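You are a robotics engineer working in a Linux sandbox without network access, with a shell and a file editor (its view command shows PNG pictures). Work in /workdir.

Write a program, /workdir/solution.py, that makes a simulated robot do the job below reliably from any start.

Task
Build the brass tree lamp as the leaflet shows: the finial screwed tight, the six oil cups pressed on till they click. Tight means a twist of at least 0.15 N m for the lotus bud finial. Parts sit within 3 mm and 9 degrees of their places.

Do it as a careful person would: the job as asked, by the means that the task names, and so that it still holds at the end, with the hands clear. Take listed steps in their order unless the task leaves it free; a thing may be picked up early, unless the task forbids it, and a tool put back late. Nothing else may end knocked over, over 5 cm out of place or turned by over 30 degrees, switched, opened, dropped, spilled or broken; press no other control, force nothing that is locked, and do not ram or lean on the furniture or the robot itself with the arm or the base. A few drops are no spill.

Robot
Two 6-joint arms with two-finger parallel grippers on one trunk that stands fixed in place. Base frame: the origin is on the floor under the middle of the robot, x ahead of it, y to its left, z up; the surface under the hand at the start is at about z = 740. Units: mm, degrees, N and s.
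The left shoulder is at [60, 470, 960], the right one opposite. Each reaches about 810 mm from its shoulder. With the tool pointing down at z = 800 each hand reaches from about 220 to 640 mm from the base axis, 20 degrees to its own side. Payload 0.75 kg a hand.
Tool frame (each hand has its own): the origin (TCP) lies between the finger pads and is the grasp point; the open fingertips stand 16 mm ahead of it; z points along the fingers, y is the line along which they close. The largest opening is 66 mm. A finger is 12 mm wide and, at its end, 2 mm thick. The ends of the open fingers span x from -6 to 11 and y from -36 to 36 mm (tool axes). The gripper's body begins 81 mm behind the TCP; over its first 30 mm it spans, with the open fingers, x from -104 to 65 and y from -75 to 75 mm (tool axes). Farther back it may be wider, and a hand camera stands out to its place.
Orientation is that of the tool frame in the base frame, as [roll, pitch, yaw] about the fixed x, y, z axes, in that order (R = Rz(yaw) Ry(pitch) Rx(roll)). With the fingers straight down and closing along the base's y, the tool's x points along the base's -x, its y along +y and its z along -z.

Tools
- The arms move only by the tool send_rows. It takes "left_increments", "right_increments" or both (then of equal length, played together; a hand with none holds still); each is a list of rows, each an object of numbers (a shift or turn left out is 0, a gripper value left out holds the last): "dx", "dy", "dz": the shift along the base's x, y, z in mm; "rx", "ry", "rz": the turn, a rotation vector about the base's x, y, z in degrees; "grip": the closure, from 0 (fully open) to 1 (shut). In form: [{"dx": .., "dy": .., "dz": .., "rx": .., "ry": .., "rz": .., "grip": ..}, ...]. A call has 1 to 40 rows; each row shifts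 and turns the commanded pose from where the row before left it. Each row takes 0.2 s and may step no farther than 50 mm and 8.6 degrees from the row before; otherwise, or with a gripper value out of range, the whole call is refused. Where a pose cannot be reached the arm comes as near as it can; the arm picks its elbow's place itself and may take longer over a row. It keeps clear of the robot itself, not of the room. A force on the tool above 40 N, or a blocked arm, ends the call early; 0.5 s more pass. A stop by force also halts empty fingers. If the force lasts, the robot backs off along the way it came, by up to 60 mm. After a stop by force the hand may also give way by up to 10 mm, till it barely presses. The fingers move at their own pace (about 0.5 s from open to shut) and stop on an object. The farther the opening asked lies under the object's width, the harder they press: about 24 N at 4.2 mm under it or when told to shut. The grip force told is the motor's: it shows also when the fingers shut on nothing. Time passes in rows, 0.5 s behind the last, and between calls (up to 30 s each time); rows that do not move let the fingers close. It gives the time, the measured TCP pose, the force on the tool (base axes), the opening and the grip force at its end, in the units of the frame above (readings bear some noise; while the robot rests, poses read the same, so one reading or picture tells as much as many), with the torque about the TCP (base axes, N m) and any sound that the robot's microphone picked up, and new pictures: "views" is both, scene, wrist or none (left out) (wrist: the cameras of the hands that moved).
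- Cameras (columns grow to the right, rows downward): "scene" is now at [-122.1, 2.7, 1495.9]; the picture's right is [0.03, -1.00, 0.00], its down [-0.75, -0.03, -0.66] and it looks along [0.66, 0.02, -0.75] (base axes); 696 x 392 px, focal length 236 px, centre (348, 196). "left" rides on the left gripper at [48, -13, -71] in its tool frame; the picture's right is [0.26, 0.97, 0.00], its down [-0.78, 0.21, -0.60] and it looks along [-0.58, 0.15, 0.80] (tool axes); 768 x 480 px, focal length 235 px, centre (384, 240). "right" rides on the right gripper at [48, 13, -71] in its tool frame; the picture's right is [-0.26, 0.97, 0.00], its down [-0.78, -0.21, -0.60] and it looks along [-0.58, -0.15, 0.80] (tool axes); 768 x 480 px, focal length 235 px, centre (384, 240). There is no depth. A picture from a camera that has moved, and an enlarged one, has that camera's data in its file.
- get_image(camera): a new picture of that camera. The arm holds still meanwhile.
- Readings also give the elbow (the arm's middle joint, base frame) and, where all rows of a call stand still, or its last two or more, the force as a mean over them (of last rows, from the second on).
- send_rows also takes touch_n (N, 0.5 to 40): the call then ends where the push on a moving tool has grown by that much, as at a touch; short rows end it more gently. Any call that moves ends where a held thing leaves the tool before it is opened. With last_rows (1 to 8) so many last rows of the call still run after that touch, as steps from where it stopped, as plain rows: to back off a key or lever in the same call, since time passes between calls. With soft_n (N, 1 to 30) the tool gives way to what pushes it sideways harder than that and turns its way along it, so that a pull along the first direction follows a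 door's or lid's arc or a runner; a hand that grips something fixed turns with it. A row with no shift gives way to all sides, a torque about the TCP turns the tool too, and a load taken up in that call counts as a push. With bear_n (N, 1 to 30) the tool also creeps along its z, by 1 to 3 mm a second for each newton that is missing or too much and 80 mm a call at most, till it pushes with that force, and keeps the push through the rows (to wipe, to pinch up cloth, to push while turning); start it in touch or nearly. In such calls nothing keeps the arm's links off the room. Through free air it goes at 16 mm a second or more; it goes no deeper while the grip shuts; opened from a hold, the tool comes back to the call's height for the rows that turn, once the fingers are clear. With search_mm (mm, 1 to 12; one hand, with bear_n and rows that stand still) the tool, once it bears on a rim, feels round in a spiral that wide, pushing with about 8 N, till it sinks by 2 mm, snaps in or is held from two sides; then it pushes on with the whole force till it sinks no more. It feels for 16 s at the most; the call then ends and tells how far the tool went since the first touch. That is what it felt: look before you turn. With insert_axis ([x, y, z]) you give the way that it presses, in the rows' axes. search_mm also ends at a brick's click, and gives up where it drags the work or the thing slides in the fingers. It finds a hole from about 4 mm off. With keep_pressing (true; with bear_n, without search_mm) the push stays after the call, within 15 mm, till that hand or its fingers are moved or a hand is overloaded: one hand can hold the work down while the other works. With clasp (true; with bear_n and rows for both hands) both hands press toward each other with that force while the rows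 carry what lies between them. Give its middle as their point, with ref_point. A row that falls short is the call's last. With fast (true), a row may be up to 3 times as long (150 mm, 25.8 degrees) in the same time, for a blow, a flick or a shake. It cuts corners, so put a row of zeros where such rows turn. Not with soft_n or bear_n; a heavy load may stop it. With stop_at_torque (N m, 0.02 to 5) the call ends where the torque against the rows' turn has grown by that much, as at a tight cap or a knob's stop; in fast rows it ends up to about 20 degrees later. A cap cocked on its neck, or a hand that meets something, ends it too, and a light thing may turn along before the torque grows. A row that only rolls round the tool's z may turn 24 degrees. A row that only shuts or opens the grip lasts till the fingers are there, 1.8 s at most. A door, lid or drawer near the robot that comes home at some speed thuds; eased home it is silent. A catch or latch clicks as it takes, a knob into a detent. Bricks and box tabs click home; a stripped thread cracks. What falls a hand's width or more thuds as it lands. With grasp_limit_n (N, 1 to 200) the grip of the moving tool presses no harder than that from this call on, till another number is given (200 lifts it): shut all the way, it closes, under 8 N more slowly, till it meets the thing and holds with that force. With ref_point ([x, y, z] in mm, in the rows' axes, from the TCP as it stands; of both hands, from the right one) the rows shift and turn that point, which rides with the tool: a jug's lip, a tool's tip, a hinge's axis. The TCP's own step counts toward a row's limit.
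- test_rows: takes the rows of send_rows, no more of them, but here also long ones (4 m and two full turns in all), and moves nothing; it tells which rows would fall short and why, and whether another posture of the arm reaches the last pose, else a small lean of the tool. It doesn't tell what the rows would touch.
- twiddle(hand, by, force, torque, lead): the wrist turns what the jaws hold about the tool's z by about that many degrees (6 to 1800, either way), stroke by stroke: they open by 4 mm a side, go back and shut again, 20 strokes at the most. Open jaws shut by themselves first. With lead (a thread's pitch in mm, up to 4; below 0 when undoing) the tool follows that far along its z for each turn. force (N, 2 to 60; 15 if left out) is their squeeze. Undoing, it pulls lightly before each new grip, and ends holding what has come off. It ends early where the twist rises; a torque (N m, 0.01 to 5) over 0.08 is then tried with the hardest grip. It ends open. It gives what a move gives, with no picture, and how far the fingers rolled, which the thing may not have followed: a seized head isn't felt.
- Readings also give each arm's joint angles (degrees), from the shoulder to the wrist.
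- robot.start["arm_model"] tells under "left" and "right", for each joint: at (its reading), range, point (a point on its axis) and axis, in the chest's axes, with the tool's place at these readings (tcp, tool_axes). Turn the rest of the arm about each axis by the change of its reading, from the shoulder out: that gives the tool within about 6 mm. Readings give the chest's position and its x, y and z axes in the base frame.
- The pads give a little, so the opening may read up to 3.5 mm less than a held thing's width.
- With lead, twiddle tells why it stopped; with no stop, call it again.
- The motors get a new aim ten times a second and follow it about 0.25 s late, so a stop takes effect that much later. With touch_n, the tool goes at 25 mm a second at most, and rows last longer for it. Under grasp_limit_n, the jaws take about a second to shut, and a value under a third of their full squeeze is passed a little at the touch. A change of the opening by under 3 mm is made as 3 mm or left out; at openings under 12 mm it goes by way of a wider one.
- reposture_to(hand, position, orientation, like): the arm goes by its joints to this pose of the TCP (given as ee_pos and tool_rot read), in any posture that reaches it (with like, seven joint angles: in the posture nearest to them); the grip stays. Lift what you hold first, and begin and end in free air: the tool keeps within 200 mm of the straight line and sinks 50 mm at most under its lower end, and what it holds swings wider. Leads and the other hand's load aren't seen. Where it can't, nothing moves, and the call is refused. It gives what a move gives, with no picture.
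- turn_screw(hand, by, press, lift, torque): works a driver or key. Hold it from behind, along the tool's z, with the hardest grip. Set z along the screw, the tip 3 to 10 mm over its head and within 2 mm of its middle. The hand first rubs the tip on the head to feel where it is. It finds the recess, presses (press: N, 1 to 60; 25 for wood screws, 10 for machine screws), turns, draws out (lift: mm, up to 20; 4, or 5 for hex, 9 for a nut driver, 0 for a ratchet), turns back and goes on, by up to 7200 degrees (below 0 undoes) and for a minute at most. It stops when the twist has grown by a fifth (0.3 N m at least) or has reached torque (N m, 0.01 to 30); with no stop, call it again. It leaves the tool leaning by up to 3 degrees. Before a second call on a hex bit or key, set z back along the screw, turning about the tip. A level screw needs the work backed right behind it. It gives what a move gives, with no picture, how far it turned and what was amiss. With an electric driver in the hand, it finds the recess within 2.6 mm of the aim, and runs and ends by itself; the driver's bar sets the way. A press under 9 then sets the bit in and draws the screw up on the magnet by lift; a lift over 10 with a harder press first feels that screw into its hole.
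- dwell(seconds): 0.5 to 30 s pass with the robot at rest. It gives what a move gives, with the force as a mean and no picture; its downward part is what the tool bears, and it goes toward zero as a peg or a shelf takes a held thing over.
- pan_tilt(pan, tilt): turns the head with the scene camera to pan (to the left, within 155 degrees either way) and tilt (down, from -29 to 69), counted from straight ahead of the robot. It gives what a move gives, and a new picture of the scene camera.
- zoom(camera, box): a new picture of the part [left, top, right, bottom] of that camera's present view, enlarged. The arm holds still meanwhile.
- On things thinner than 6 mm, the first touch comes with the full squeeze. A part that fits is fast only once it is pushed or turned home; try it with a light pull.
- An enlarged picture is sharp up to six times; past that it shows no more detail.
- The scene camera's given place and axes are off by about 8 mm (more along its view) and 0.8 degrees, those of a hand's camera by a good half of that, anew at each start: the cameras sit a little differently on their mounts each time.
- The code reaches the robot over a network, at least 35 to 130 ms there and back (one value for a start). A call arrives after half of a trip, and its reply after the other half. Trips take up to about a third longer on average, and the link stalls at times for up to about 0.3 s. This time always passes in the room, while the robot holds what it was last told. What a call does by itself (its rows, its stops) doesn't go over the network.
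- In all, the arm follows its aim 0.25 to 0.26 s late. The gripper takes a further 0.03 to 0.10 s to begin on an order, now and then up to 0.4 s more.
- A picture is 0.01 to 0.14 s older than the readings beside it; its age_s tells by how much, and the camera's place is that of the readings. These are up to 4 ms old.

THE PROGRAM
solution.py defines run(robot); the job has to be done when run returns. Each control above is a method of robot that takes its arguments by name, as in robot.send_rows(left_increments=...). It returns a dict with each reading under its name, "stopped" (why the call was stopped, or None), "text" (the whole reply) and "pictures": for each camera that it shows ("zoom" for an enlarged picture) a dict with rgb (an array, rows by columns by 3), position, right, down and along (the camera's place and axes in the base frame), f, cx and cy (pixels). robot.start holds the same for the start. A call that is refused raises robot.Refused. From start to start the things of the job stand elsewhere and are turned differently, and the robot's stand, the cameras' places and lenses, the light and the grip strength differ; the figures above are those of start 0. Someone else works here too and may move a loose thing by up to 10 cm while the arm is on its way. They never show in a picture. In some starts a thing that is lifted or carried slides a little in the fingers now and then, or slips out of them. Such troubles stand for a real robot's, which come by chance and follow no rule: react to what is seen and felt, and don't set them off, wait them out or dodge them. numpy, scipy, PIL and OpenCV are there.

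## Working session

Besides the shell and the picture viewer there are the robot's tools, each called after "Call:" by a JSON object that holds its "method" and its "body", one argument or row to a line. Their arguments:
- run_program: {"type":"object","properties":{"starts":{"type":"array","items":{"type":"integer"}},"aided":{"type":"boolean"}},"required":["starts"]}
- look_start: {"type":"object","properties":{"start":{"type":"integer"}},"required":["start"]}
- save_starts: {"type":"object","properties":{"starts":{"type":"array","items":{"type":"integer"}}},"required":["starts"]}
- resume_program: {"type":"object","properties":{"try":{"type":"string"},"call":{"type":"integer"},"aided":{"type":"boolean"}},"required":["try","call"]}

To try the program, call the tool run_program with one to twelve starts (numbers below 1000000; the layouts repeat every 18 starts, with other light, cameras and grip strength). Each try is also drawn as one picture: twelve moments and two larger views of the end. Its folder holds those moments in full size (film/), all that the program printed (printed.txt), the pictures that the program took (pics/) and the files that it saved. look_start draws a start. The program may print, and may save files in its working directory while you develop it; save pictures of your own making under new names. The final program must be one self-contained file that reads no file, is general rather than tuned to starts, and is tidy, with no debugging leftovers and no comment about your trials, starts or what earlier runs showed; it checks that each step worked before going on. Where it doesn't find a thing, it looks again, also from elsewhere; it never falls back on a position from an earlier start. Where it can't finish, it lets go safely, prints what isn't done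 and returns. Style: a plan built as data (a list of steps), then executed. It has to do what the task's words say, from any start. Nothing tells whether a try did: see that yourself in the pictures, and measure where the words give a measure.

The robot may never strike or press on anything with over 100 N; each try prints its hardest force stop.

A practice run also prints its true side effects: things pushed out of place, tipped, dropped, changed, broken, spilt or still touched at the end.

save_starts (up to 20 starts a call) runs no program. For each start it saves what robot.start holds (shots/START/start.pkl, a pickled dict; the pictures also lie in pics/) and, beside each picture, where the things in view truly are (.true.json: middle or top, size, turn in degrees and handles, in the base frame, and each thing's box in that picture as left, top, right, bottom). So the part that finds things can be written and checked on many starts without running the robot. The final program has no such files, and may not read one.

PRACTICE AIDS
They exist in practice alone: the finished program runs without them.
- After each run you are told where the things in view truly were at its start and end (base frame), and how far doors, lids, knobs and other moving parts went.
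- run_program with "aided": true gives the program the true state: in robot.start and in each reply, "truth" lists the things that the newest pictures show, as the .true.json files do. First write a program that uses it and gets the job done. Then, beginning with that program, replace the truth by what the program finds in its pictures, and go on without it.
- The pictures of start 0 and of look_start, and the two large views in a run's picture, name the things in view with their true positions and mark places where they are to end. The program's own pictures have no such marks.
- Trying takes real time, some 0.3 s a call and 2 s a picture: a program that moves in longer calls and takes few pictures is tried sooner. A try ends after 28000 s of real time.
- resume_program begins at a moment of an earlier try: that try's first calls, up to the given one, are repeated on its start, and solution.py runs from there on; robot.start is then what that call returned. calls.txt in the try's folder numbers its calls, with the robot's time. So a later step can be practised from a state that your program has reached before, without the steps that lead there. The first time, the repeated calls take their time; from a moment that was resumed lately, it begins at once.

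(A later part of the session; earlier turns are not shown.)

```bash
cd /workdir && wc -l src/*.py && ls runs | tail -20
```

```text
   160 src/a_core.py
   117 src/b_views.py
   137 src/c_calibration.py
   220 src/d_rig.py
   158 src/e_shapes.py
   254 src/f_fitting.py
   167 src/g_survey.py
   222 src/h_planning.py
   283 src/i_workshop.py
   239 src/j_skills.py
   340 src/k_assembly.py
   215 src/l_plan.py
  2512 total
026_start5
027_start5
028_start5
029_start5
030_start5
031_start5
032_start5
033_start5
034_start18
034_start19
034_start20
034_start21
034_start22
034_start24
035_start18
035_start19
035_start20
035_start21
035_start22
035_start24
```

```bash
cd /workdir && cat src/k_assembly.py
```

```text
# ---------------------------------------------------------------- putting parts on the lamp

def plan_seating(shop, hand, seat):
    """The best way to seat the part as the hand now holds it."""
    space, load = shop.space(hand, shop.things()), shop.loads[hand]
    option = min(seat_option(space, seat, frame @ inverse(load.frame)) for frame in seat.frames())
    if option.cost == np.inf:
        raise Trouble(f"the {seat.kind} can't be seated as it is held")
    return option


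def load_doubt(shop, hand):
    """The pads keep a part centred and square; it may have slid and pivoted between them."""
    return doubt([2.0, 0.7, 2.0], [0.5, 2.5, 0.5], shop.rig.tool(hand)[:3, :3])


def find_load(shop, hand, views):
    """Looks for the held part as it was taken, and else where it may have slid or pivoted to."""
    tool, held = shop.rig.tool(hand), shop.held(hand)

    def fitted(pivot, sunk):
        frame = shifted(turned(held.frame, tool[:3, 1] * pivot, apply(tool, PAD)), -Z * sunk)
        return Fit([(Thing(held.kind, frame), load_doubt(shop, hand))], views, shop.things(), (4, 2.5, 1.5, 1),
                   least=BACKED)

    fit = fitted(0, 0)
    if DEBUG: print('   find',held.kind,round(fit.support,2),fit.sought,fit.values[:6].round(1))
    if fit.support < 0.45:
        best = max(starmap(fitted, product((0, -10, 10, -22, 22), (-4, 0, 4, 8))), key=lambda fit: fit.support)
        if DEBUG: print('   refind',round(best.support,2),(best.thing.middle-held.middle).round(1),round(best.thing.tilt-held.tilt))
        fit = best if best.support > fit.support + 0.1 else fit
    shop.loads[hand] = Thing(held.kind, inverse(tool) @ fit.thing.frame)
    if fit.support < 0.25 or fit.thing.tilt > 9:
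        raise Trouble(f"the {held.kind} has shifted in the fingers")
    return fit.thing


def sight_load_on_rod(shop, hand):
    """Measures how the held part stands to the rod."""
    held = shop.held(hand)
    views = shop.close_ups(np.array([held.middle, apply(shop.lamp.frame, Z * (ROD_TOP - 60))]),
                           min(held.shape.radius, 70) + 5)
    if DEBUG: [snap(shop.rig,f'{shop.rig.robot._n}_{v.camera}',v,things=[(held.kind,held.frame)]) for v in views]
    held = find_load(shop, hand, views)
    fit = shop.fit_lamp(views, (4, 2.5, 1.5, 1.0), shop.rod_marks(views, hiding=[held]), [(held, load_doubt(shop, hand))])
    if DEBUG: print('   load',held.kind,round(fit.support,2),np.sqrt(np.diag(fit.covariance))[:12].round(1))
    shop.loads[hand] = Thing(held.kind, inverse(shop.rig.tool(hand)) @ fit.thing.frame)


def lower(shop, hand, tool, step):
    """Brings the held part down the rod to a pose of the tool, swaying and turning it where it catches."""
    rig, kind = shop.rig, shop.loads[hand].kind
    lag = rig.slide(hand, tool, step, touching=True, rest=2)[2]
    for size in (1.0, 1.7):
        if lag > 6:
            if DEBUG: print('   wiggle',kind,size,lag)
            low, centre = shifted(tool, Z * max(lag - 8, 0)), shop.held(hand).middle
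            sways = [shifted(turned(low, size * (heading(-phase) + 4 * Z * heading(phase / 2)[1]), centre),
                             1.5 * size * heading(phase)) for phase in range(0, 721, 45)]
            rig.move({hand: [shop.posture(hand, sway) for sway in sways]}, touching=True)
            lag = rig.slide(hand, tool, step, touching=True, rest=2)[2]
    if lag > 6:
        raise Trouble(f"the {kind} sticks on the rod")


def thread(shop, step):
    """Fetches a part and lowers it down the rod."""
    rig, height = shop.rig, step.place[2]
    seat = Seat(step.kind, shop.lamp.frame @ pose(step.place, turn(Z * step.yaw)),
                ROD_TOP - height, max(ROD_SHOULDER - 25 - height, 0))
    hand = fetch(shop, seat)
    option = plan_seating(shop, hand, seat)
    place = inverse(shop.lamp.frame) @ option.tool @ shop.loads[hand].frame

    def tool_at(height):
        return shifted(shop.lamp.frame @ place @ inverse(shop.loads[hand].frame), Z * height)

    shop.go(hand, shop.posture(hand, tool_at(seat.rise + HOVER)))
    for height in (HOVER - 4, 3):
        rig.settle(hand, tool_at(seat.rise + height), 1.5 if height > 3 else 0.7)
        check_grip(shop, hand)
        sight_load_on_rod(shop, hand)
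    rig.settle(hand, tool_at(seat.rise + 1), 0.7)
    last = option.above + 1 if step.kind != "finial" else -2
    heights = [seat.rise - down for down in (10, 20, 29, *range(55, 200, 35)) if seat.rise - down > last + 4]
    for height in heights + [last]:
        lower(shop, hand, tool_at(height), 4.0 if height > seat.rise - 35 else 9.0)
    rig.grip(hand, GRIPS[seat.kind].opening)
    shop.loads[hand] = None
    rig.slide(hand, withdrawn(rig.tool(hand)))
    shop.go_home(hand)


def fit_in_place(shop, part, views):
    """Fits a part of the lamp by itself, to tell whether it is there and how high it sits."""
    others = shop.loose + [shop.lamp.placed(other_part) for other_part in shop.lamp.parts if other_part is not part]
    guess = (shop.lamp.placed(part), doubt([1, 1, 3], [1, 1, 3 if part.kind != "top bowl" else 30]))
    fit = Fit([guess], views, others, (4, 2.5, 1.5, 1), least=BACKED)
    if DEBUG: print('   placed',part.kind,round(fit.support,2),fit.sought,fit.values[:6].round(1));[snap(shop.rig,f'{shop.rig.robot._n}_{v.camera}',v,things=[(part.kind,guess[0].frame)],check=1) for v in views]
    return fit


def is_on_rod(shop, step):
    """Whether the part's outline is seen in its place, and the rod's is not."""
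    lamp, part, height = shop.lamp, step.part(), step.place[2]
    before = list(lamp.parts)
    lamp.parts += [part] * (step.kind not in PEG_REACH)  # it would hide some of the lamp
    try:
        views = shop.check_lamp()
    finally:
        lamp.parts = before
    support = fit_in_place(shop, part, views).support
    bare = bareness(lamp.frame, height + 2, height + (24 if step.kind == "bead" else 15), views)
    if DEBUG: print('   bare',round(bare,2),'score',round(support-bare/10,2))
    if support - bare / 10 < (0.24 if shop.mishap else 0.16):
        return False
    lamp.parts.append(part)
    if lamp.arms():
        shop.fit_arms(views)
    return True


# ---------------------------------------------------------------- steadying the lamp

STEADY_OPENING, STEADY_PUSH = 50, 14


def fingertips_at(point, azimuth, lean):
    """The tool's pose with the lowest corners of the fingertips at a point."""
    axes = tool_axes(azimuth, lean)
    return pose(point - axes @ [np.clip(4 + lean / 2, -1, 9), 0, 16], axes)


def drawn_back(tool, distance):
    return shifted(tool, -distance * tool[:3, 2])


def plan_steadying(shop, hand, busy, azimuths):
    """A way to rest two fingertips on the foot, clear of the postures that the other arm is busy in."""
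    things = [thing for thing in shop.things() if thing.kind != "foot"]
    space = Space(shop.rig.arms[hand].chain, hand,
                  things + [body for q in busy for body in shop.rig.bodies(other(hand), q)], shop.furniture)
    tools = [fingertips_at(shop.lamp.frame[:3, 3] - 48 * heading(azimuth) + Z * 10, azimuth, lean)
             for azimuth in azimuths for lean in (-45, 25, 35, 42)]
    return min(Option(space.strain([drawn_back(tool, far) for far in (0, 20, 45)], STEADY_OPENING), hand, tool, 0)
               for tool in tools)


@contextmanager
def steadied(shop, option):
    """Meanwhile one hand presses the foot down on the mat, so that the lamp neither tips nor turns."""
    rig, hand, tool = shop.rig, option.hand, option.tool
    if option.cost == np.inf:
        yield
        return
    rig.grip(hand, STEADY_OPENING)
    shop.go(hand, shop.posture(hand, drawn_back(tool, 45)))
    rig.settle(hand, drawn_back(tool, 20), 2.0)
    rig.settle(hand, drawn_back(tool, 6))
    rig.slide(hand, shifted(tool, -2 * Z), 2.0, touching=True)
    rig.move({hand: [rig.joints(hand)]}, push=STEADY_PUSH, rest=2)
    if DEBUG: print('  steady',hand,shop.posture(hand,tool),(rig.tool(hand)-tool)[:3,3])
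    try:
        yield
    finally:
        rig.move({hand: [rig.joints(hand)]}, touching=True)
        rig.slide(hand, drawn_back(tool, 45), 8.0)


# ---------------------------------------------------------------- screwing the finial on

STROKE_STEP, PITCH = 7.5, 1.0
LIGHT_GRIP, FULL_GRIP, TIGHT = 10, 200, 0.2


def plan_strokes(space, frame):
    """Cost and tool poses of the best stroke in which the fingers swing clockwise round the finial."""
    opening, count, candidates = GRIPS["finial"].opening, round(360 / STROKE_STEP), []
    for lean in (40, 50, 60):
        tools = [spun(frame, -STROKE_STEP * step) @ hold("finial", lean) for step in range(count)]
        costs = [space.strain([tool], opening) for tool in tools]
        candidates += [(max((costs * 2)[first:first + size]) + (14 - size) / 3, (tools * 2)[first:first + size])
                       for first in range(count) for size in (14, 11, 8)]
    return next((candidate for candidate in sorted(candidates, key=lambda candidate: candidate[0])
                 if candidate[0] == np.inf or space.strain(candidate[1], opening) < np.inf))


def stroke(shop, hand, tools, height, squeeze, **options):
    """Turns the finial by one stroke and swings back; returns whether the twist ended the stroke."""
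    rig, grip = shop.rig, GRIPS["finial"]
    rig.settle(hand, shifted(tools[0], Z * height), 1.0, 3)
    if abs(rig.grip(hand, 0, grasp_limit_n=squeeze) - grip.width) > 3:
        raise Trouble("the finial is not properly in the fingers")
    reply = rig.play({hand: [shop.posture(hand, shifted(tool, Z * (height - 1.5))) for tool in tools[1:]]},
                     touching=True, **options)
    if DEBUG: fin(rig,extra=(round(height,1),squeeze,reply[hand+'_gripper_force'],(rig.tool(hand)-tools[-1])[:3,3].round(1),reply.get('heard'),reply['stopped'] and reply['stopped'][:60]))
    rig.grip(hand, grip.opening, grasp_limit_n=FULL_GRIP)
    reached = np.argmin([length(turn_between(rig.tool(hand), tool)) for tool in tools])
    rig.move({hand: [shop.posture(hand, shifted(tool, Z * height)) for tool in tools[reached::-1]]})
    return "torque" in (reply["stopped"] or "")


def tighten(shop, step):
    """Runs the finial down with a light grip, then turns it with the full grip till its twist stops the hand."""
    rig, finial = shop.rig, shop.lamp.part("finial")
    spaces, plans = shop.spaces([thing for thing in shop.things() if thing.kind != "finial"]), []
    for hand in HANDS:
        cost, tools = plan_strokes(spaces[hand], shop.lamp.frame @ pose(step.place))
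        if cost < np.inf:
            busy = [shop.posture(hand, tool) for tool in (tools[0], tools[len(tools) // 2], tools[-1])]
            steadying = plan_steadying(shop, other(hand), busy, range(0, 360, 10))
            plans.append((cost + min(steadying.cost, 30) / 3, hand, tools, steadying))
    if not plans:
        raise Trouble("neither hand can swing round the finial")
    _, hand, tools, steadying = min(plans, key=lambda plan: plan[0])
    height, advance = finial.frame[2, 3] - step.place[2], 0.93 * PITCH * STROKE_STEP * (len(tools) - 1) / 360
    if DEBUG: print('  tighten',[(p[0],p[1],len(p[2]),p[3].cost) for p in plans],height)
    with steadied(shop, steadying):
        rig.grip(hand, GRIPS["finial"].opening)
        shop.go(hand, shop.posture(hand, withdrawn(shifted(tools[0], Z * height))))
        while height > 0:
            stroke(shop, hand, tools, height, LIGHT_GRIP)
            height -= advance
            finial.frame = pose(step.place + Z * max(height, 0))
        shop.lamp.tight = any(stroke(shop, hand, tools, 0, FULL_GRIP, stop_at_torque=TIGHT) for _ in range(12))
        for _ in range(2):  # the hand recoils from a stop, so the last strokes run on till the pads slip
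            stroke(shop, hand, tools, 0, FULL_GRIP)
        rig.slide(hand, withdrawn(tools[0]))
    shop.go_homes()


def is_tight(shop, step):
    """Whether the twist has stopped the hand, and the finial is seen to be all the way down."""
    finial = shop.lamp.part("finial")
    fit = fit_in_place(shop, finial, shop.check_lamp())
    finial.frame = shifted(finial.frame, Z * fit.values[2])
    return shop.lamp.tight and fit.support > 0.3 and finial.frame[2, 3] < step.place[2] + 2


# ---------------------------------------------------------------- pressing the cups on

PEG_HEIGHT = 9.0
FLAT_LEAN, FINGER_EDGE = 80, np.array([12, 0, -6])  # the lean at which the fingers' edges lie level; a point of them


def sight_load_on_peg(shop, hand, peg):
    """Measures how the held cup stands to its peg."""
    held = shop.held(hand)
    views = shop.close_ups(np.array([held.middle, peg.middle]), 24)
    if DEBUG: [snap(shop.rig,f'{shop.rig.robot._n}_{v.camera}',v,things=[('peg',peg.frame),('cup',held.frame)]) for v in views]
    held = find_load(shop, hand, views)
    others = [thing for thing in shop.things() if thing.shape.distances(apply(inverse(thing.frame), [peg.middle])).min() > 6]
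    fit = Fit([(peg, doubt([3, 3, 1], [0.01] * 3)), (held, load_doubt(shop, hand))], views, others, (4, 2.5, 1.5, 1, 1), least=BACKED)
    if DEBUG: print('  sight',[v.camera for v in views],fit.found.round(),fit.sought,fit.values[:12].round(1),np.sqrt(np.diag(fit.covariance))[:12].round(1))
    peg.frame = fit.things[0].frame
    shop.loads[hand] = Thing(held.kind, inverse(shop.rig.tool(hand)) @ fit.thing.frame)


def set_on_peg(shop, step):
    """Fetches a cup and sets it on its peg."""
    rig, peg = shop.rig, shop.lamp.placed(shop.lamp.peg(step.place))
    seat = Seat("cup", peg.frame, PEG_HEIGHT, 0)
    hand = fetch(shop, seat)
    rig.heard = ""
    option = plan_seating(shop, hand, seat)
    axes = (option.tool @ shop.loads[hand].frame)[:3, :3]

    def tool_at(height):
        return pose(peg.frame[:3, 3] + Z * height, axes) @ inverse(shop.loads[hand].frame)

    shop.go(hand, shop.posture(hand, tool_at(seat.rise + HOVER)))
    for height in (HOVER - 4, 4):
        rig.settle(hand, tool_at(seat.rise + height), 1.5 if height > 4 else 0.7)
        check_grip(shop, hand)
        sight_load_on_peg(shop, hand, peg)
    rig.settle(hand, tool_at(seat.rise + 1.5), 0.7)
    for height in (6, 2, -1, -4):
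        stands = height + rig.slide(hand, tool_at(height), 1.5, touching=True, rest=2)[2]
        if DEBUG: cupt(rig,peg.middle,(height,(shop.held(hand).frame-peg.frame)[:3,3].round(1)))
        if stands < 3:
            break
    else:
        raise Trouble("the cup does not go on its peg")
    rig.grip(hand, GRIPS["cup"].opening)
    shop.loads[hand] = None
    rig.slide(hand, withdrawn(rig.tool(hand)))


def is_on_peg(shop, step):
    cup = Thing("cup", shop.lamp.peg(step.place).frame)
    fit = fit_in_place(shop, cup, shop.close_ups(shop.lamp.placed(cup).middle[None], 34))
    if fit.support < 0.4:
        recover(shop)
        shop.check_lamp()
        return False
    shop.lamp.parts.append(cup)
    return True


def plan_pressing(spaces, cup):
    """The best way to lay the edge of the shut fingers level across the rim of a cup."""
    rim = apply(cup.frame, Z * cup.shape.height)
    tools = [pose(rim - axes @ FINGER_EDGE, axes)
             for axes in (tool_axes(azimuth, FLAT_LEAN) for azimuth in range(0, 360, 3))]
    return min(Option(spaces[hand].strain([tool, shifted(tool, Z * 12)], 0), hand, tool, 0)
               for hand in HANDS for tool in tools)


def press_home(shop, step):
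    """Presses a cup down by its rim, ever harder and rocking it through the upright, till it clicks."""
    rig, cup = shop.rig, shop.lamp.placed(shop.lamp.parts[-1])
    if "snap" in rig.heard:
        return shop.go_homes()
    things = [thing for thing in shop.things() if length(thing.middle - cup.middle) > 1]
    cost, hand, tool, _ = plan_pressing(shop.spaces(things, SLACK), cup)
    if cost == np.inf:
        raise Trouble("no hand can get at the cup's rim")
    if DEBUG: print('  press',hand,cost,angle(-tool[:3,2],Z),shop.posture(hand,tool))
    shop.go_home(other(hand))
    rig.grip(hand, 0)
    shop.go(hand, shop.posture(hand, shifted(tool, Z * 12)))
    rig.settle(hand, shifted(tool, Z * 6), 1.5)
    rig.slide(hand, shifted(tool, -Z), 2.0, touching=True)
    for push, rock in ((12, 0), (20, 0), (26, 0), (26, 4), (26, -4), (34, 0), (34, 4), (34, -4)):
        rocked = turned(tool, tool[:3, 1] * rock, apply(tool, FINGER_EDGE))
        reply = rig.play({hand: rig.line(hand, rocked)}, push=push, rest=3)
        if DEBUG: cupt(rig,cup.middle,(push,rock,(rig.tool(hand)-rocked)[:3,3].round(1),turn_between(rocked,rig.tool(hand)).round(1),reply[hand+'_force'],rig.heard,reply['stopped']))
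        if "snap" in rig.heard or reply["stopped"] or rig.tool(hand)[2, 3] < tool[2, 3] - 8:
            break
    rig.move({hand: [rig.joints(hand)]}, touching=True)
    rig.slide(hand, shifted(tool, Z * 14), 6.0)
    shop.go_home(hand)


def has_clicked(shop, step):
    """Whether the click was heard, and the cup is seen to be in its place."""
    fit = fit_in_place(shop, shop.lamp.parts[-1], shop.check_lamp())
    return "snap" in shop.rig.heard and fit.support > 0.3
```

```bash
cd /workdir && cat src/i_workshop.py src/l_plan.py
```

```text
# ---------------------------------------------------------------- what is where

STOCK = Counter({"drip plate": 1, "long arm": 1, "middle arm": 1, "short arm": 1, "top bowl": 1,
                 "cup": 6, "bead": 4, "finial": 1})
PARK = (280, 480, 1080, 0, 0)  # poses of the left tool as x, y, z, azimuth, lean; the right one mirrors them
CALIBRATION_POSES = (
    (240, 450, 900, 50, -20), (460, 400, 870, 20, 55), (540, 190, 1040, 45, 45), (430, 180, 1050, 30, -16),
    (400, 180, 1030, -50, 10), (380, 400, 1030, -50, 10), (540, 440, 870, -120, -20), (570, 380, 870, -100, 55),
    (590, 350, 870, -45, 55), (380, 360, 900, -20, 10), (290, 470, 900, -60, 45))
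LOOKOUTS = ((520, 300, 1020, -60, -15), (380, 400, 1020, -30, -15), (330, 180, 1060, -50, -20))


def mirrored(hand, x, y, z, azimuth, lean):
    return pose([x, y * SIDE[hand], z], tool_axes(azimuth * SIDE[hand], lean))


def other(hand):
    return HANDS[1 - HANDS.index(hand)]


class Lamp:
    """The foot, whose x runs square to a face of the rod, and the parts on it, in the foot's frame."""

    def __init__(self, frame):
        self.frame = self.first_frame = frame
        self.parts, self.tight = [Thing("foot", np.eye(4))], False

    def placed(self, part):
        return Thing(part.kind, self.frame @ part.frame, part.shape)

    def things(self):
        return [self.placed(part) for part in self.parts + [Thing("rod", np.eye(4), ROD)]]

    def part(self, kind):
        return next(part for part in self.parts if part.kind == kind)

    def arms(self):
        return [part for part in self.parts if part.kind in PEG_REACH]

    def peg(self, place):
        """The peg that is nearest to a place."""
        ends = [apply(arm.frame, [side * PEG_REACH[arm.kind], 0, 16]) for arm in self.arms() for side in (1, -1)]
        return Thing("peg", pose(min(ends, key=lambda end: length(end - place))))

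    def swing(self, arm, seen):
        """Takes note of how an arm is seen to stand within its play on the rod."""
        arm.frame = pose(arm.frame[:3, 3], turn(Z * (bearing(seen.frame[:3, 0]) - bearing(self.frame[:3, 0]))))
        for cup in self.parts:
            if cup.kind == "cup":
                cup.frame = self.peg(cup.frame[:3, 3]).frame

    def column(self):
        """The foot and the round parts on the rod, as one thing."""
        parts = [part for part in self.parts if part.kind in ("foot", "drip plate", "bead", "finial")]
        return Thing("lamp", self.frame, Shape([apply(part.frame, piece) for part in parts
                                                for piece in part.shape.face.pieces], rough=0.3))

    def branches(self):
        return [thing for thing in self.things() if thing.kind in ("top bowl", "cup", *PEG_REACH)]

    @property
    def bare_from(self):
        return max(part.corners()[:, 2].max() for part in self.parts if part.kind != "cup")


class Workshop:
    """The robot with what it knows of the table, the lamp and what its hands hold."""

    def __init__(self, robot):
        self.rig = Rig(robot)
        self.mat = self.lamp = None
        self.furniture, self.mishap = Shape(FURNITURE), False
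        self.leaflet, self.loose, self.loads = [], [], dict.fromkeys(HANDS)
        self.homes = {hand: self.posture(hand, mirrored(hand, *PARK)) for hand in HANDS}

    def things(self, but=None):
        return [thing for thing in self.loose + (self.lamp.things() if self.lamp else []) if thing is not but]

    def held(self, hand):
        load = self.loads[hand]
        return Thing(load.kind, self.rig.tool(hand) @ load.frame)

    def missing(self):
        present = self.loose + self.lamp.parts + [load for load in self.loads.values() if load]
        return STOCK - Counter(thing.kind for thing in present)

    # ---- moving about

    def space(self, hand, things, other_at=None, slack=SLACK):
        bodies = self.rig.bodies(other(hand), other_at)
        return Space(self.rig.arms[hand].chain, hand, things + bodies, self.furniture, slack)

    def spaces(self, things, slack=0.0):
        """What each arm has to keep clear of while the other one is at its home."""
        return {hand: self.space(hand, things, self.homes[other(hand)], slack) for hand in HANDS}

    def path(self, hand, q):
        rig, load, space = self.rig, self.loads[hand], self.space(hand, self.things())
        for margin, pace in ((22, 1.1), (12, 0.7), (5, 0.4)):
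            if corners := space.route(rig.joints(hand), q, rig.arms[hand].width, load, margin):
                return rig.sweep(hand, corners, min(pace, 0.8) if load else pace)
        raise Trouble(f"there is no free way for the {hand} arm")

    def posture(self, hand, tool):
        q = self.rig.arms[hand].chain.posture(tool, 6.0)
        if q is None:
            raise Trouble("a pose is out of reach")
        return q

    def go(self, hand, q):
        if np.abs(q - self.rig.joints(hand)).max() > 2.5:
            self.rig.move({hand: self.path(hand, q)})

    def park(self):
        for hand in sorted(HANDS, key=lambda hand: -SIDE[hand] * self.rig.tool(hand)[1, 3]):
            self.go(hand, self.posture(hand, mirrored(hand, *PARK)))

    def choose_homes(self):
        """Each hand's home is where its camera looks down on the lamp from that arm's side."""
        for hand in HANDS:
            chain, centre = self.rig.arms[hand].chain, self.lamp.frame[:3, 3]
            space, options = Space(chain, hand, self.things(), self.furniture), []
            for swing in range(0, 61, 15):
                azimuth = bearing(centre - chain.shoulder) - SIDE[hand] * swing
                for lean in (25, 35, 45):
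                    tool = pose(centre - 270 * heading(azimuth) + Z * 290, tool_axes(azimuth, lean))
                    cost = space.strain([tool], OPEN, least=30) + abs(wrap(azimuth + 70 * SIDE[hand])) / 40
                    options.append(Option(cost + abs(lean - 40) / 30, hand, tool, 0))
            self.homes[hand] = self.posture(hand, min(options).tool)

    def go_home(self, hand):
        self.go(hand, self.homes[hand])
        if not self.loads[hand] and self.rig.arms[hand].width < OPEN - 4:
            self.rig.grip(hand, OPEN)

    def go_homes(self):
        for hand in HANDS:
            self.go_home(hand)

    # ---- looking

    def tiles(self):
        """Enlarged pictures of the scene camera that cover the table."""
        return [self.rig.zoom("scene", np.array([[x, y, MAT]]), 150) for x in (650, 370) for y in (430, 0, -430)]

    def close_ups(self, points, margin, cameras=HANDS + ("scene",)):
        """Enlarged pictures of some points from the cameras that can see them."""
        views = []
        for camera in cameras:
            lens = self.rig.lens(camera)
            if not all(lens.hides(point) for point in points):
                views.append(self.rig.zoom(camera, points, margin))
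        return [view for view in views if view]

    def blind(self):
        return [Thing("leaflet", np.eye(4), Shape([piece], spacing=15.0)) for piece in self.leaflet]

    def find_lamp(self, tiles, helpers):
        self.mat = Mat(tiles)
        self.leaflet = find_leaflet(tiles, self.mat)
        self.furniture = Shape(FURNITURE + [self.mat.piece] + self.leaflet)
        feet = survey(tiles, helpers, [], Counter(["foot"]), self.mat, self.blind())
        if not feet:
            raise Trouble("the lamp's foot is not to be seen")
        self.lamp = Lamp(pose(feet[0].frame[:3, 3], turn(Z * 90)))

    def set_up(self):
        """Calibrates the arms and cameras on the table, and finds everything on it."""
        rig, self.lamp, self.loose = self.rig, None, []
        rig.move({hand: rig.sweep(hand, [rig.joints(hand) - [0, 9, 0, 0, 0, 0],
                                         self.posture(hand, mirrored(hand, *PARK))]) for hand in HANDS})
        rig.turn_head(0, 50)
        tiles, views = self.tiles(), []
        self.find_lamp(tiles, [])
        for numbers in CALIBRATION_POSES + (PARK,):
            postures = {hand: self.posture(hand, mirrored(hand, *numbers)) for hand in HANDS}
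            paths = {hand: self.path(hand, q) for hand, q in postures.items()
                     if self.space(hand, self.things()).gap(q, OPEN) > 25}
            if paths:
                reply = rig.play(paths, rest=2, views="wrist")
                views += [rig.view(hand, reply["pictures"][hand]) for hand in paths]
        agreeing = rig.calibration.fit(tiles, views)
        if min(agreeing.values()) < 5:
            raise Trouble("the cameras can't be brought to agree")
        self.find_lamp(tiles, views)
        self.loose = survey(tiles, views, self.things(), STOCK, self.mat, self.blind())
        self.choose_homes()
        rig.move({hand: self.path(hand, self.homes[hand]) for hand in HANDS})

    def refresh(self):
        """Forgets the loose parts that are seen to be gone, and looks for all that are missing."""
        tiles, needed = self.tiles(), STOCK - Counter(part.kind for part in self.lamp.parts)
        self.loose = [thing for thing in self.loose if thing.kind in needed]
        for thing in list(self.loose):
            for tile in sharpest(tiles, thing.middle, 1):
                seen, brass, _ = brass_areas(thing, tile, sight(tile, thing, self.things(but=thing)))
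                if seen > 250 and brass < 0.5 * seen:
                    self.loose.remove(thing)
        self.loose += survey(tiles, [], self.things(), self.missing(), self.mat, self.blind())

    def look_for(self, kind):
        """The loose parts of a kind; looks from the head, and if there is none, from other places."""
        def known():
            return [thing for thing in self.loose if thing.kind == kind]

        self.refresh()
        if known():
            return known()
        self.park()
        self.refresh()
        for numbers, hand in product(LOOKOUTS, HANDS):
            q = self.posture(hand, mirrored(hand, *numbers))
            if not known() and self.space(hand, self.things()).gap(q, OPEN) > 25:
                self.go(hand, q)
                self.loose += survey([self.rig.look(hand)], self.tiles(), self.things(), self.missing(), self.mat,
                                     self.blind())
                self.park()
        self.go_homes()
        if not known():
            raise Trouble(f"no {kind} is to be seen")
        return known()

    def rod_marks(self, views, leeway=0, hiding=()):
        """Where the views show the rod; its turn is measured too, within a leeway."""
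        lamp = self.lamp
        yaw, marks = sight_rod(lamp.frame, lamp.bare_from, views, lamp.branches() + list(hiding),
                               bearing(lamp.frame[:3, 0]) + np.arange(-leeway, leeway + 0.1, 0.5))
        if marks:
            lamp.frame = pose(lamp.frame[:3, 3], turn(Z * yaw))
        return marks

    def fit_lamp(self, views, reaches, marks=None, more=()):
        """Fits the lamp's place, and more things along with it."""
        lamp, others = self.lamp, self.loose + self.lamp.branches()
        fit = Fit([(lamp.column(), doubt([3, 3, 1], [0.01] * 3))] + list(more), views,
                  others + [Thing("rod", lamp.frame, Shape(ROD.pieces[:1]))] * int(lamp.bare_from < 100), reaches, marks)
        if DEBUG: print('   lamp',fit.things[0].frame[:3,3],round(bearing(lamp.frame[:3,0]),1),len(views),len(marks or ()),fit.found.round(),fit.sought,fit.values.round(1))
        if fit.found[0] < 0.3 * (fit.sought[0] - 50):
            raise Trouble("the lamp is not where it was")
        lamp.frame = pose(fit.things[0].frame[:3, 3], lamp.frame[:3, :3])
        return fit

    def fit_arms(self, views):
        """Measures how the arms stand; what goes beyond their play is a turn of the whole lamp."""
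        lamp = self.lamp
        others = self.loose + [lamp.placed(part) for part in lamp.parts if part.kind not in PEG_REACH]
        fit = Fit([(lamp.placed(arm), doubt([1, 1, 1], [0.4, 0.4, 4])) for arm in lamp.arms()], views, others,
                  (6, 4, 2.5, 1.5))
        if DEBUG: print('   arms',[round(bearing(t.frame[:3,0]),1) for t in fit.things],fit.found.round(),fit.sought,fit.values.round(1))
        swing = np.mean([wrap(bearing(seen.frame[:3, 0]) - bearing(lamp.frame[:3, 0]), 90) for seen in fit.things])
        lamp.frame = spun(lamp.frame, swing if abs(swing) > 4 else 0)
        for arm, seen in zip(lamp.arms(), fit.things):
            lamp.swing(arm, seen)

    def sight_lamp(self, leeway):
        """Measures the lamp's place and turn, by its arms or else by its rod; returns the pictures of it."""
        lamp = self.lamp
        views = self.close_ups(apply(lamp.frame, [Z * 10, Z * ROD_TOP]), 45)
        if lamp.arms():
            points = np.concatenate([arm.points() for arm in lamp.arms()])
            by = best_turn(lamp.frame, points[np.hypot(*points.T[:2]) > 40], views, self.loose + [lamp.column()])
            lamp.frame = spun(lamp.frame, by if abs(by) > 5 else 0)
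        self.fit_lamp(views, (8, 5, 3, 2))
        self.fit_lamp(views, (3, 2, 1.2), self.rod_marks(views, 0 if lamp.arms() else leeway))
        if lamp.arms():
            self.fit_arms(views)
        return views

    def check_lamp(self):
        """Sights the lamp, searching the table for it if it has moved."""
        try:
            return self.sight_lamp(8)
        except Trouble:
            tiles = self.tiles()
            evidence = brass_from_above(tiles, self.blind())
            for _ in range(3):
                column = self.lamp.column()
                middle = best_match(column, tiles[0], evidence, TABLE_AREA[0])[1]
                self.lamp.frame = shifted(self.lamp.frame, middle - column.middle)
            self.sight_lamp(45)
            return self.sight_lamp(8)


# ---------------------------------------------------------------- getting ready

def set_up(shop, step):
    shop.set_up()


def is_found(shop, step):
    """Whether the lamp's foot and rod are made out from close by."""
    if shop.lamp:
        shop.sight_lamp(45)
        shop.lamp.first_frame = shop.lamp.frame
    return bool(shop.lamp)


def foreseen(frame, until):
    """The lamp as it will stand when a step of the plan begins."""
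    lamp = Lamp(frame)
    lamp.parts += [step.part() for step in PLAN[:PLAN.index(until)] if step.skill in (THREAD, SET_ON_PEG)]
    return lamp


def trouble_with_cups(shop, frame):
    """How awkward the cups will be to press if the lamp stands at a pose."""
    return sum(min(plan_pressing(shop.spaces(lamp.things()), lamp.placed(step.part())).cost, 20)
               for step in PLAN if step.skill is SET_ON_PEG for lamp in [foreseen(frame, step)])


def twist_rod(shop, by):
    """Turns the foot by its rod, taking some of its weight meanwhile."""
    rig, frame, opening = shop.rig, shop.lamp.frame, GRIPS["rod"].opening
    spaces, options = shop.spaces([thing for thing in shop.things() if thing.kind != "rod"]), []
    for hand, lean, face in product(HANDS, (25, 40, 55, 70), range(0, 360, 90)):
        tools = [spun(frame, face + part) @ hold("rod", lean) for part in np.linspace(0, by + 3 * np.sign(by), 8)]
        cost = spaces[hand].strain([withdrawn(tools[0]), tools[0], tools[-1], withdrawn(tools[-1])], opening)
        options.append(Option(cost, hand, tools, 0))
    cost, hand, tools, _ = min(options)
    if cost == np.inf:
        return
    shop.go(hand, shop.posture(hand, withdrawn(tools[0])))
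    shop.sight_lamp(0)
    if length((shop.lamp.frame - frame)[:3, 3]) > 4:
        raise Trouble("the foot is not where it was")
    rig.settle(hand, tools[0])
    if abs(rig.grip(hand, 0) - GRIPS["rod"].width) > 4:
        raise Trouble("the rod is not properly in the fingers")
    rig.move({hand: [shop.posture(hand, shifted(tool, Z * 1.5)) for tool in tools]}, push=-4, rest=2)
    if DEBUG: print('   twisted',by,(rig.tool(hand)-tools[-1])[:3,3],turn_between(tools[-1],rig.tool(hand)),rig.arms[hand].width)
    rig.slide(hand, tools[-1], touching=True)
    rig.grip(hand, opening)
    shop.lamp.frame = spun(frame, by / 2)
    rig.slide(hand, withdrawn(tools[-1]))
    shop.go_home(hand)


def turn_foot(shop, step):
    """Turns the foot a little, if a cup's place would else be hard to reach behind the lamp."""
    first = shop.lamp.first_frame
    goal = min((0, 12, -12, 22, -22), key=lambda by: trouble_with_cups(shop, spun(first, by)) + abs(by) / 12)
    if DEBUG: print('  turn',goal)
    for _ in range(3):
        rest = goal - turn_between(first, shop.lamp.frame)[2]
        if abs(rest) > 5:
            twist_rod(shop, rest)
            shop.sight_lamp(25)


def stands_free(shop, step):
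    """Whether the foot is seen to stand there; the job is tried however far it has followed."""
    return bool(shop.check_lamp())


def in_the_way(shop):
    """The loose parts that could not be taken once the lamp has grown, each with what will then be round it."""
    for thing in shop.loose:
        step = [step for step in PLAN if step.kind == thing.kind and step.skill in (THREAD, SET_ON_PEG)][-1]
        lamp = foreseen(shop.lamp.frame, step)
        later = [other_thing for other_thing in shop.loose if other_thing.kind not in (part.kind for part in lamp.parts)]
        things = lamp.things() + [other_thing for other_thing in later if other_thing is not thing]
        if step.kind != "drip plate" and not table_options(shop.spaces(things), thing, all_grasps(thing.kind)):
            yield thing, lamp


def way_out(shop, thing, lamp):
    others = shop.things(but=thing)
    return relay(shop, others + lamp.things(), thing, thing.shape.rests[1][0] if thing.tilt > 45 else 0,
                 any_options(shop.spaces(others), thing), easy_grasps(thing.kind))


def make_room(shop, step):
    """Moves loose parts out from where the lamp's arms will be over them."""
    for thing, lamp in list(in_the_way(shop)):
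        if thing.kind in PEG_REACH and not way_out(shop, thing, lamp):
            drag(shop, thing)
            thing = shop.look_for(thing.kind)[0]
        plan = thing in shop.loose and way_out(shop, thing, lamp)
        if DEBUG: print('  room',thing.kind,thing.middle.round(),plan and plan.via.middle.round())
        if plan:
            take(shop, thing, plan.take)
            put_down(shop, plan.take.hand, [plan.via])
            shop.go_home(plan.take.hand)


def survey_table(shop, step):
    """Whether all that was moved lies where it will be in reach."""
    shop.refresh()
    return not shop.mishap


# ---------------------------------------------------------------- after a mishap

def disengage(shop, hand):
    """Gets a hand out into free air, with its part if it still holds that."""
    rig, tool = shop.rig, shop.rig.tool(hand)
    if shop.loads[hand] and not holds(shop, hand):
        shop.loads[hand] = None
    if shop.loads[hand]:
        place = apply(inverse(shop.lamp.frame), shop.held(hand).frame[:3, 3])
        rise = ROD_TOP + 2 * HOVER - place[2] if length(place[:2]) < 15 else 25 if tool[2, 3] < MAT + 260 else 0
        rig.slide(hand, shifted(tool, Z * max(rise, 0)), 6.0, touching=True)
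        return
    space = shop.space(hand, shop.things())
    if space.gap(rig.joints(hand), rig.arms[hand].width) < 16:
        width = rig.grip(hand, min(rig.arms[hand].width + 16, OPEN), grasp_limit_n=FULL_GRIP)
        ways = (withdrawn(tool), backed(tool, 45), drawn_back(tool, 45), shifted(tool, Z * 45))
        free = [way for way in ways if space.strain(between(tool, way, 3), width, least=2) < np.inf]
        rig.slide(hand, max(free, key=lambda way: space.gap(shop.posture(hand, way), width), default=ways[1]), 8.0)


def recover(shop):
    """Frees both hands, leaves what they hold on the mat and takes them home."""
    for _ in range(3):
        try:
            for hand in HANDS:
                disengage(shop, hand)
            for hand in sorted(HANDS, key=lambda hand: bool(shop.loads[hand])):
                if shop.loads[hand]:
                    kind = shop.loads[hand].kind
                    rests = [0] + [SHAPES[kind].rests[1][0]] * (kind in ROLLING)
                    put_down(shop, hand, (place for rest in rests
                                          for place in islice(free_places(shop, kind, rest, shop.things(), [hand]), 150)))
                shop.go_home(hand)
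            return
        except Trouble as trouble:
            print("While clearing up:", trouble)


# ---------------------------------------------------------------- the plan

Skill = namedtuple("Skill", "words act check")
FIND = Skill("find the {} and the parts", set_up, is_found)
TURN_FOOT = Skill("turn the {} within reach", turn_foot, stands_free)
MAKE_ROOM = Skill("make room round the {}", make_room, survey_table)
THREAD = Skill("put the {} on the rod", thread, is_on_rod)
TIGHTEN = Skill("screw the {} tight", tighten, is_tight)
SET_ON_PEG = Skill("set a {} on its peg", set_on_peg, is_on_peg)
PRESS_HOME = Skill("press the {} till it clicks", press_home, has_clicked)


class Step(namedtuple("Step", "skill kind place yaw", defaults=((0, 0, 0), 0))):
    """place: of the part's underside in the lamp's frame, whose x points about to the robot's left."""

    def part(self):
        return Thing(self.kind, pose(self.place, turn(Z * self.yaw)))

    def __str__(self):
        return f"{self.skill.words.format(self.kind)} at {self.place}"


CUP_PLACES = ((0, -79.5, 134), (55.5, 0, 176), (-55.5, 0, 176), (0, 79.5, 134), (103.5, 0, 92), (-103.5, 0, 92))
PLAN = [
    Step(FIND, "foot"),
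    Step(TURN_FOOT, "foot"),
    Step(MAKE_ROOM, "foot"),
    Step(THREAD, "drip plate", (0, 0, 32)),
    Step(THREAD, "bead", (0, 0, 50)),
    Step(THREAD, "long arm", (0, 0, 76)),
    Step(THREAD, "bead", (0, 0, 92)),
    Step(THREAD, "middle arm", (0, 0, 118), yaw=90),
    Step(THREAD, "bead", (0, 0, 134)),
    Step(THREAD, "short arm", (0, 0, 160)),
    Step(THREAD, "bead", (0, 0, 176)),
    Step(THREAD, "top bowl", (0, 0, 202)),
    Step(THREAD, "finial", (0, 0, 224)),
    Step(TIGHTEN, "finial", (0, 0, 218)),
    *(Step(skill, "cup", place) for place in CUP_PLACES for skill in (SET_ON_PEG, PRESS_HOME)),
]
ATTEMPTS = 6


def carry_out(shop, step):
    """Tries a step till its check bears it out; returns whether it did."""
    for _ in range(ATTEMPTS):
        shop.mishap = False
        for action in (step.skill.act, step.skill.check):
            try:
                if action(shop, step):
                    return True
            except Trouble as trouble:
                print(f"Trouble ({step}): {trouble}")
                if DEBUG: traceback.print_exc(limit=-3,file=_log)
                shop.mishap = True
                recover(shop)
    return False


def run(robot):
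    shop = Workshop(robot)
    for index, step in enumerate(PLAN):
        if not carry_out(shop, step):
            recover(shop)
            print("Not done:", "; ".join(map(str, PLAN[index:])))
            return
    print("The lamp is built.")
```

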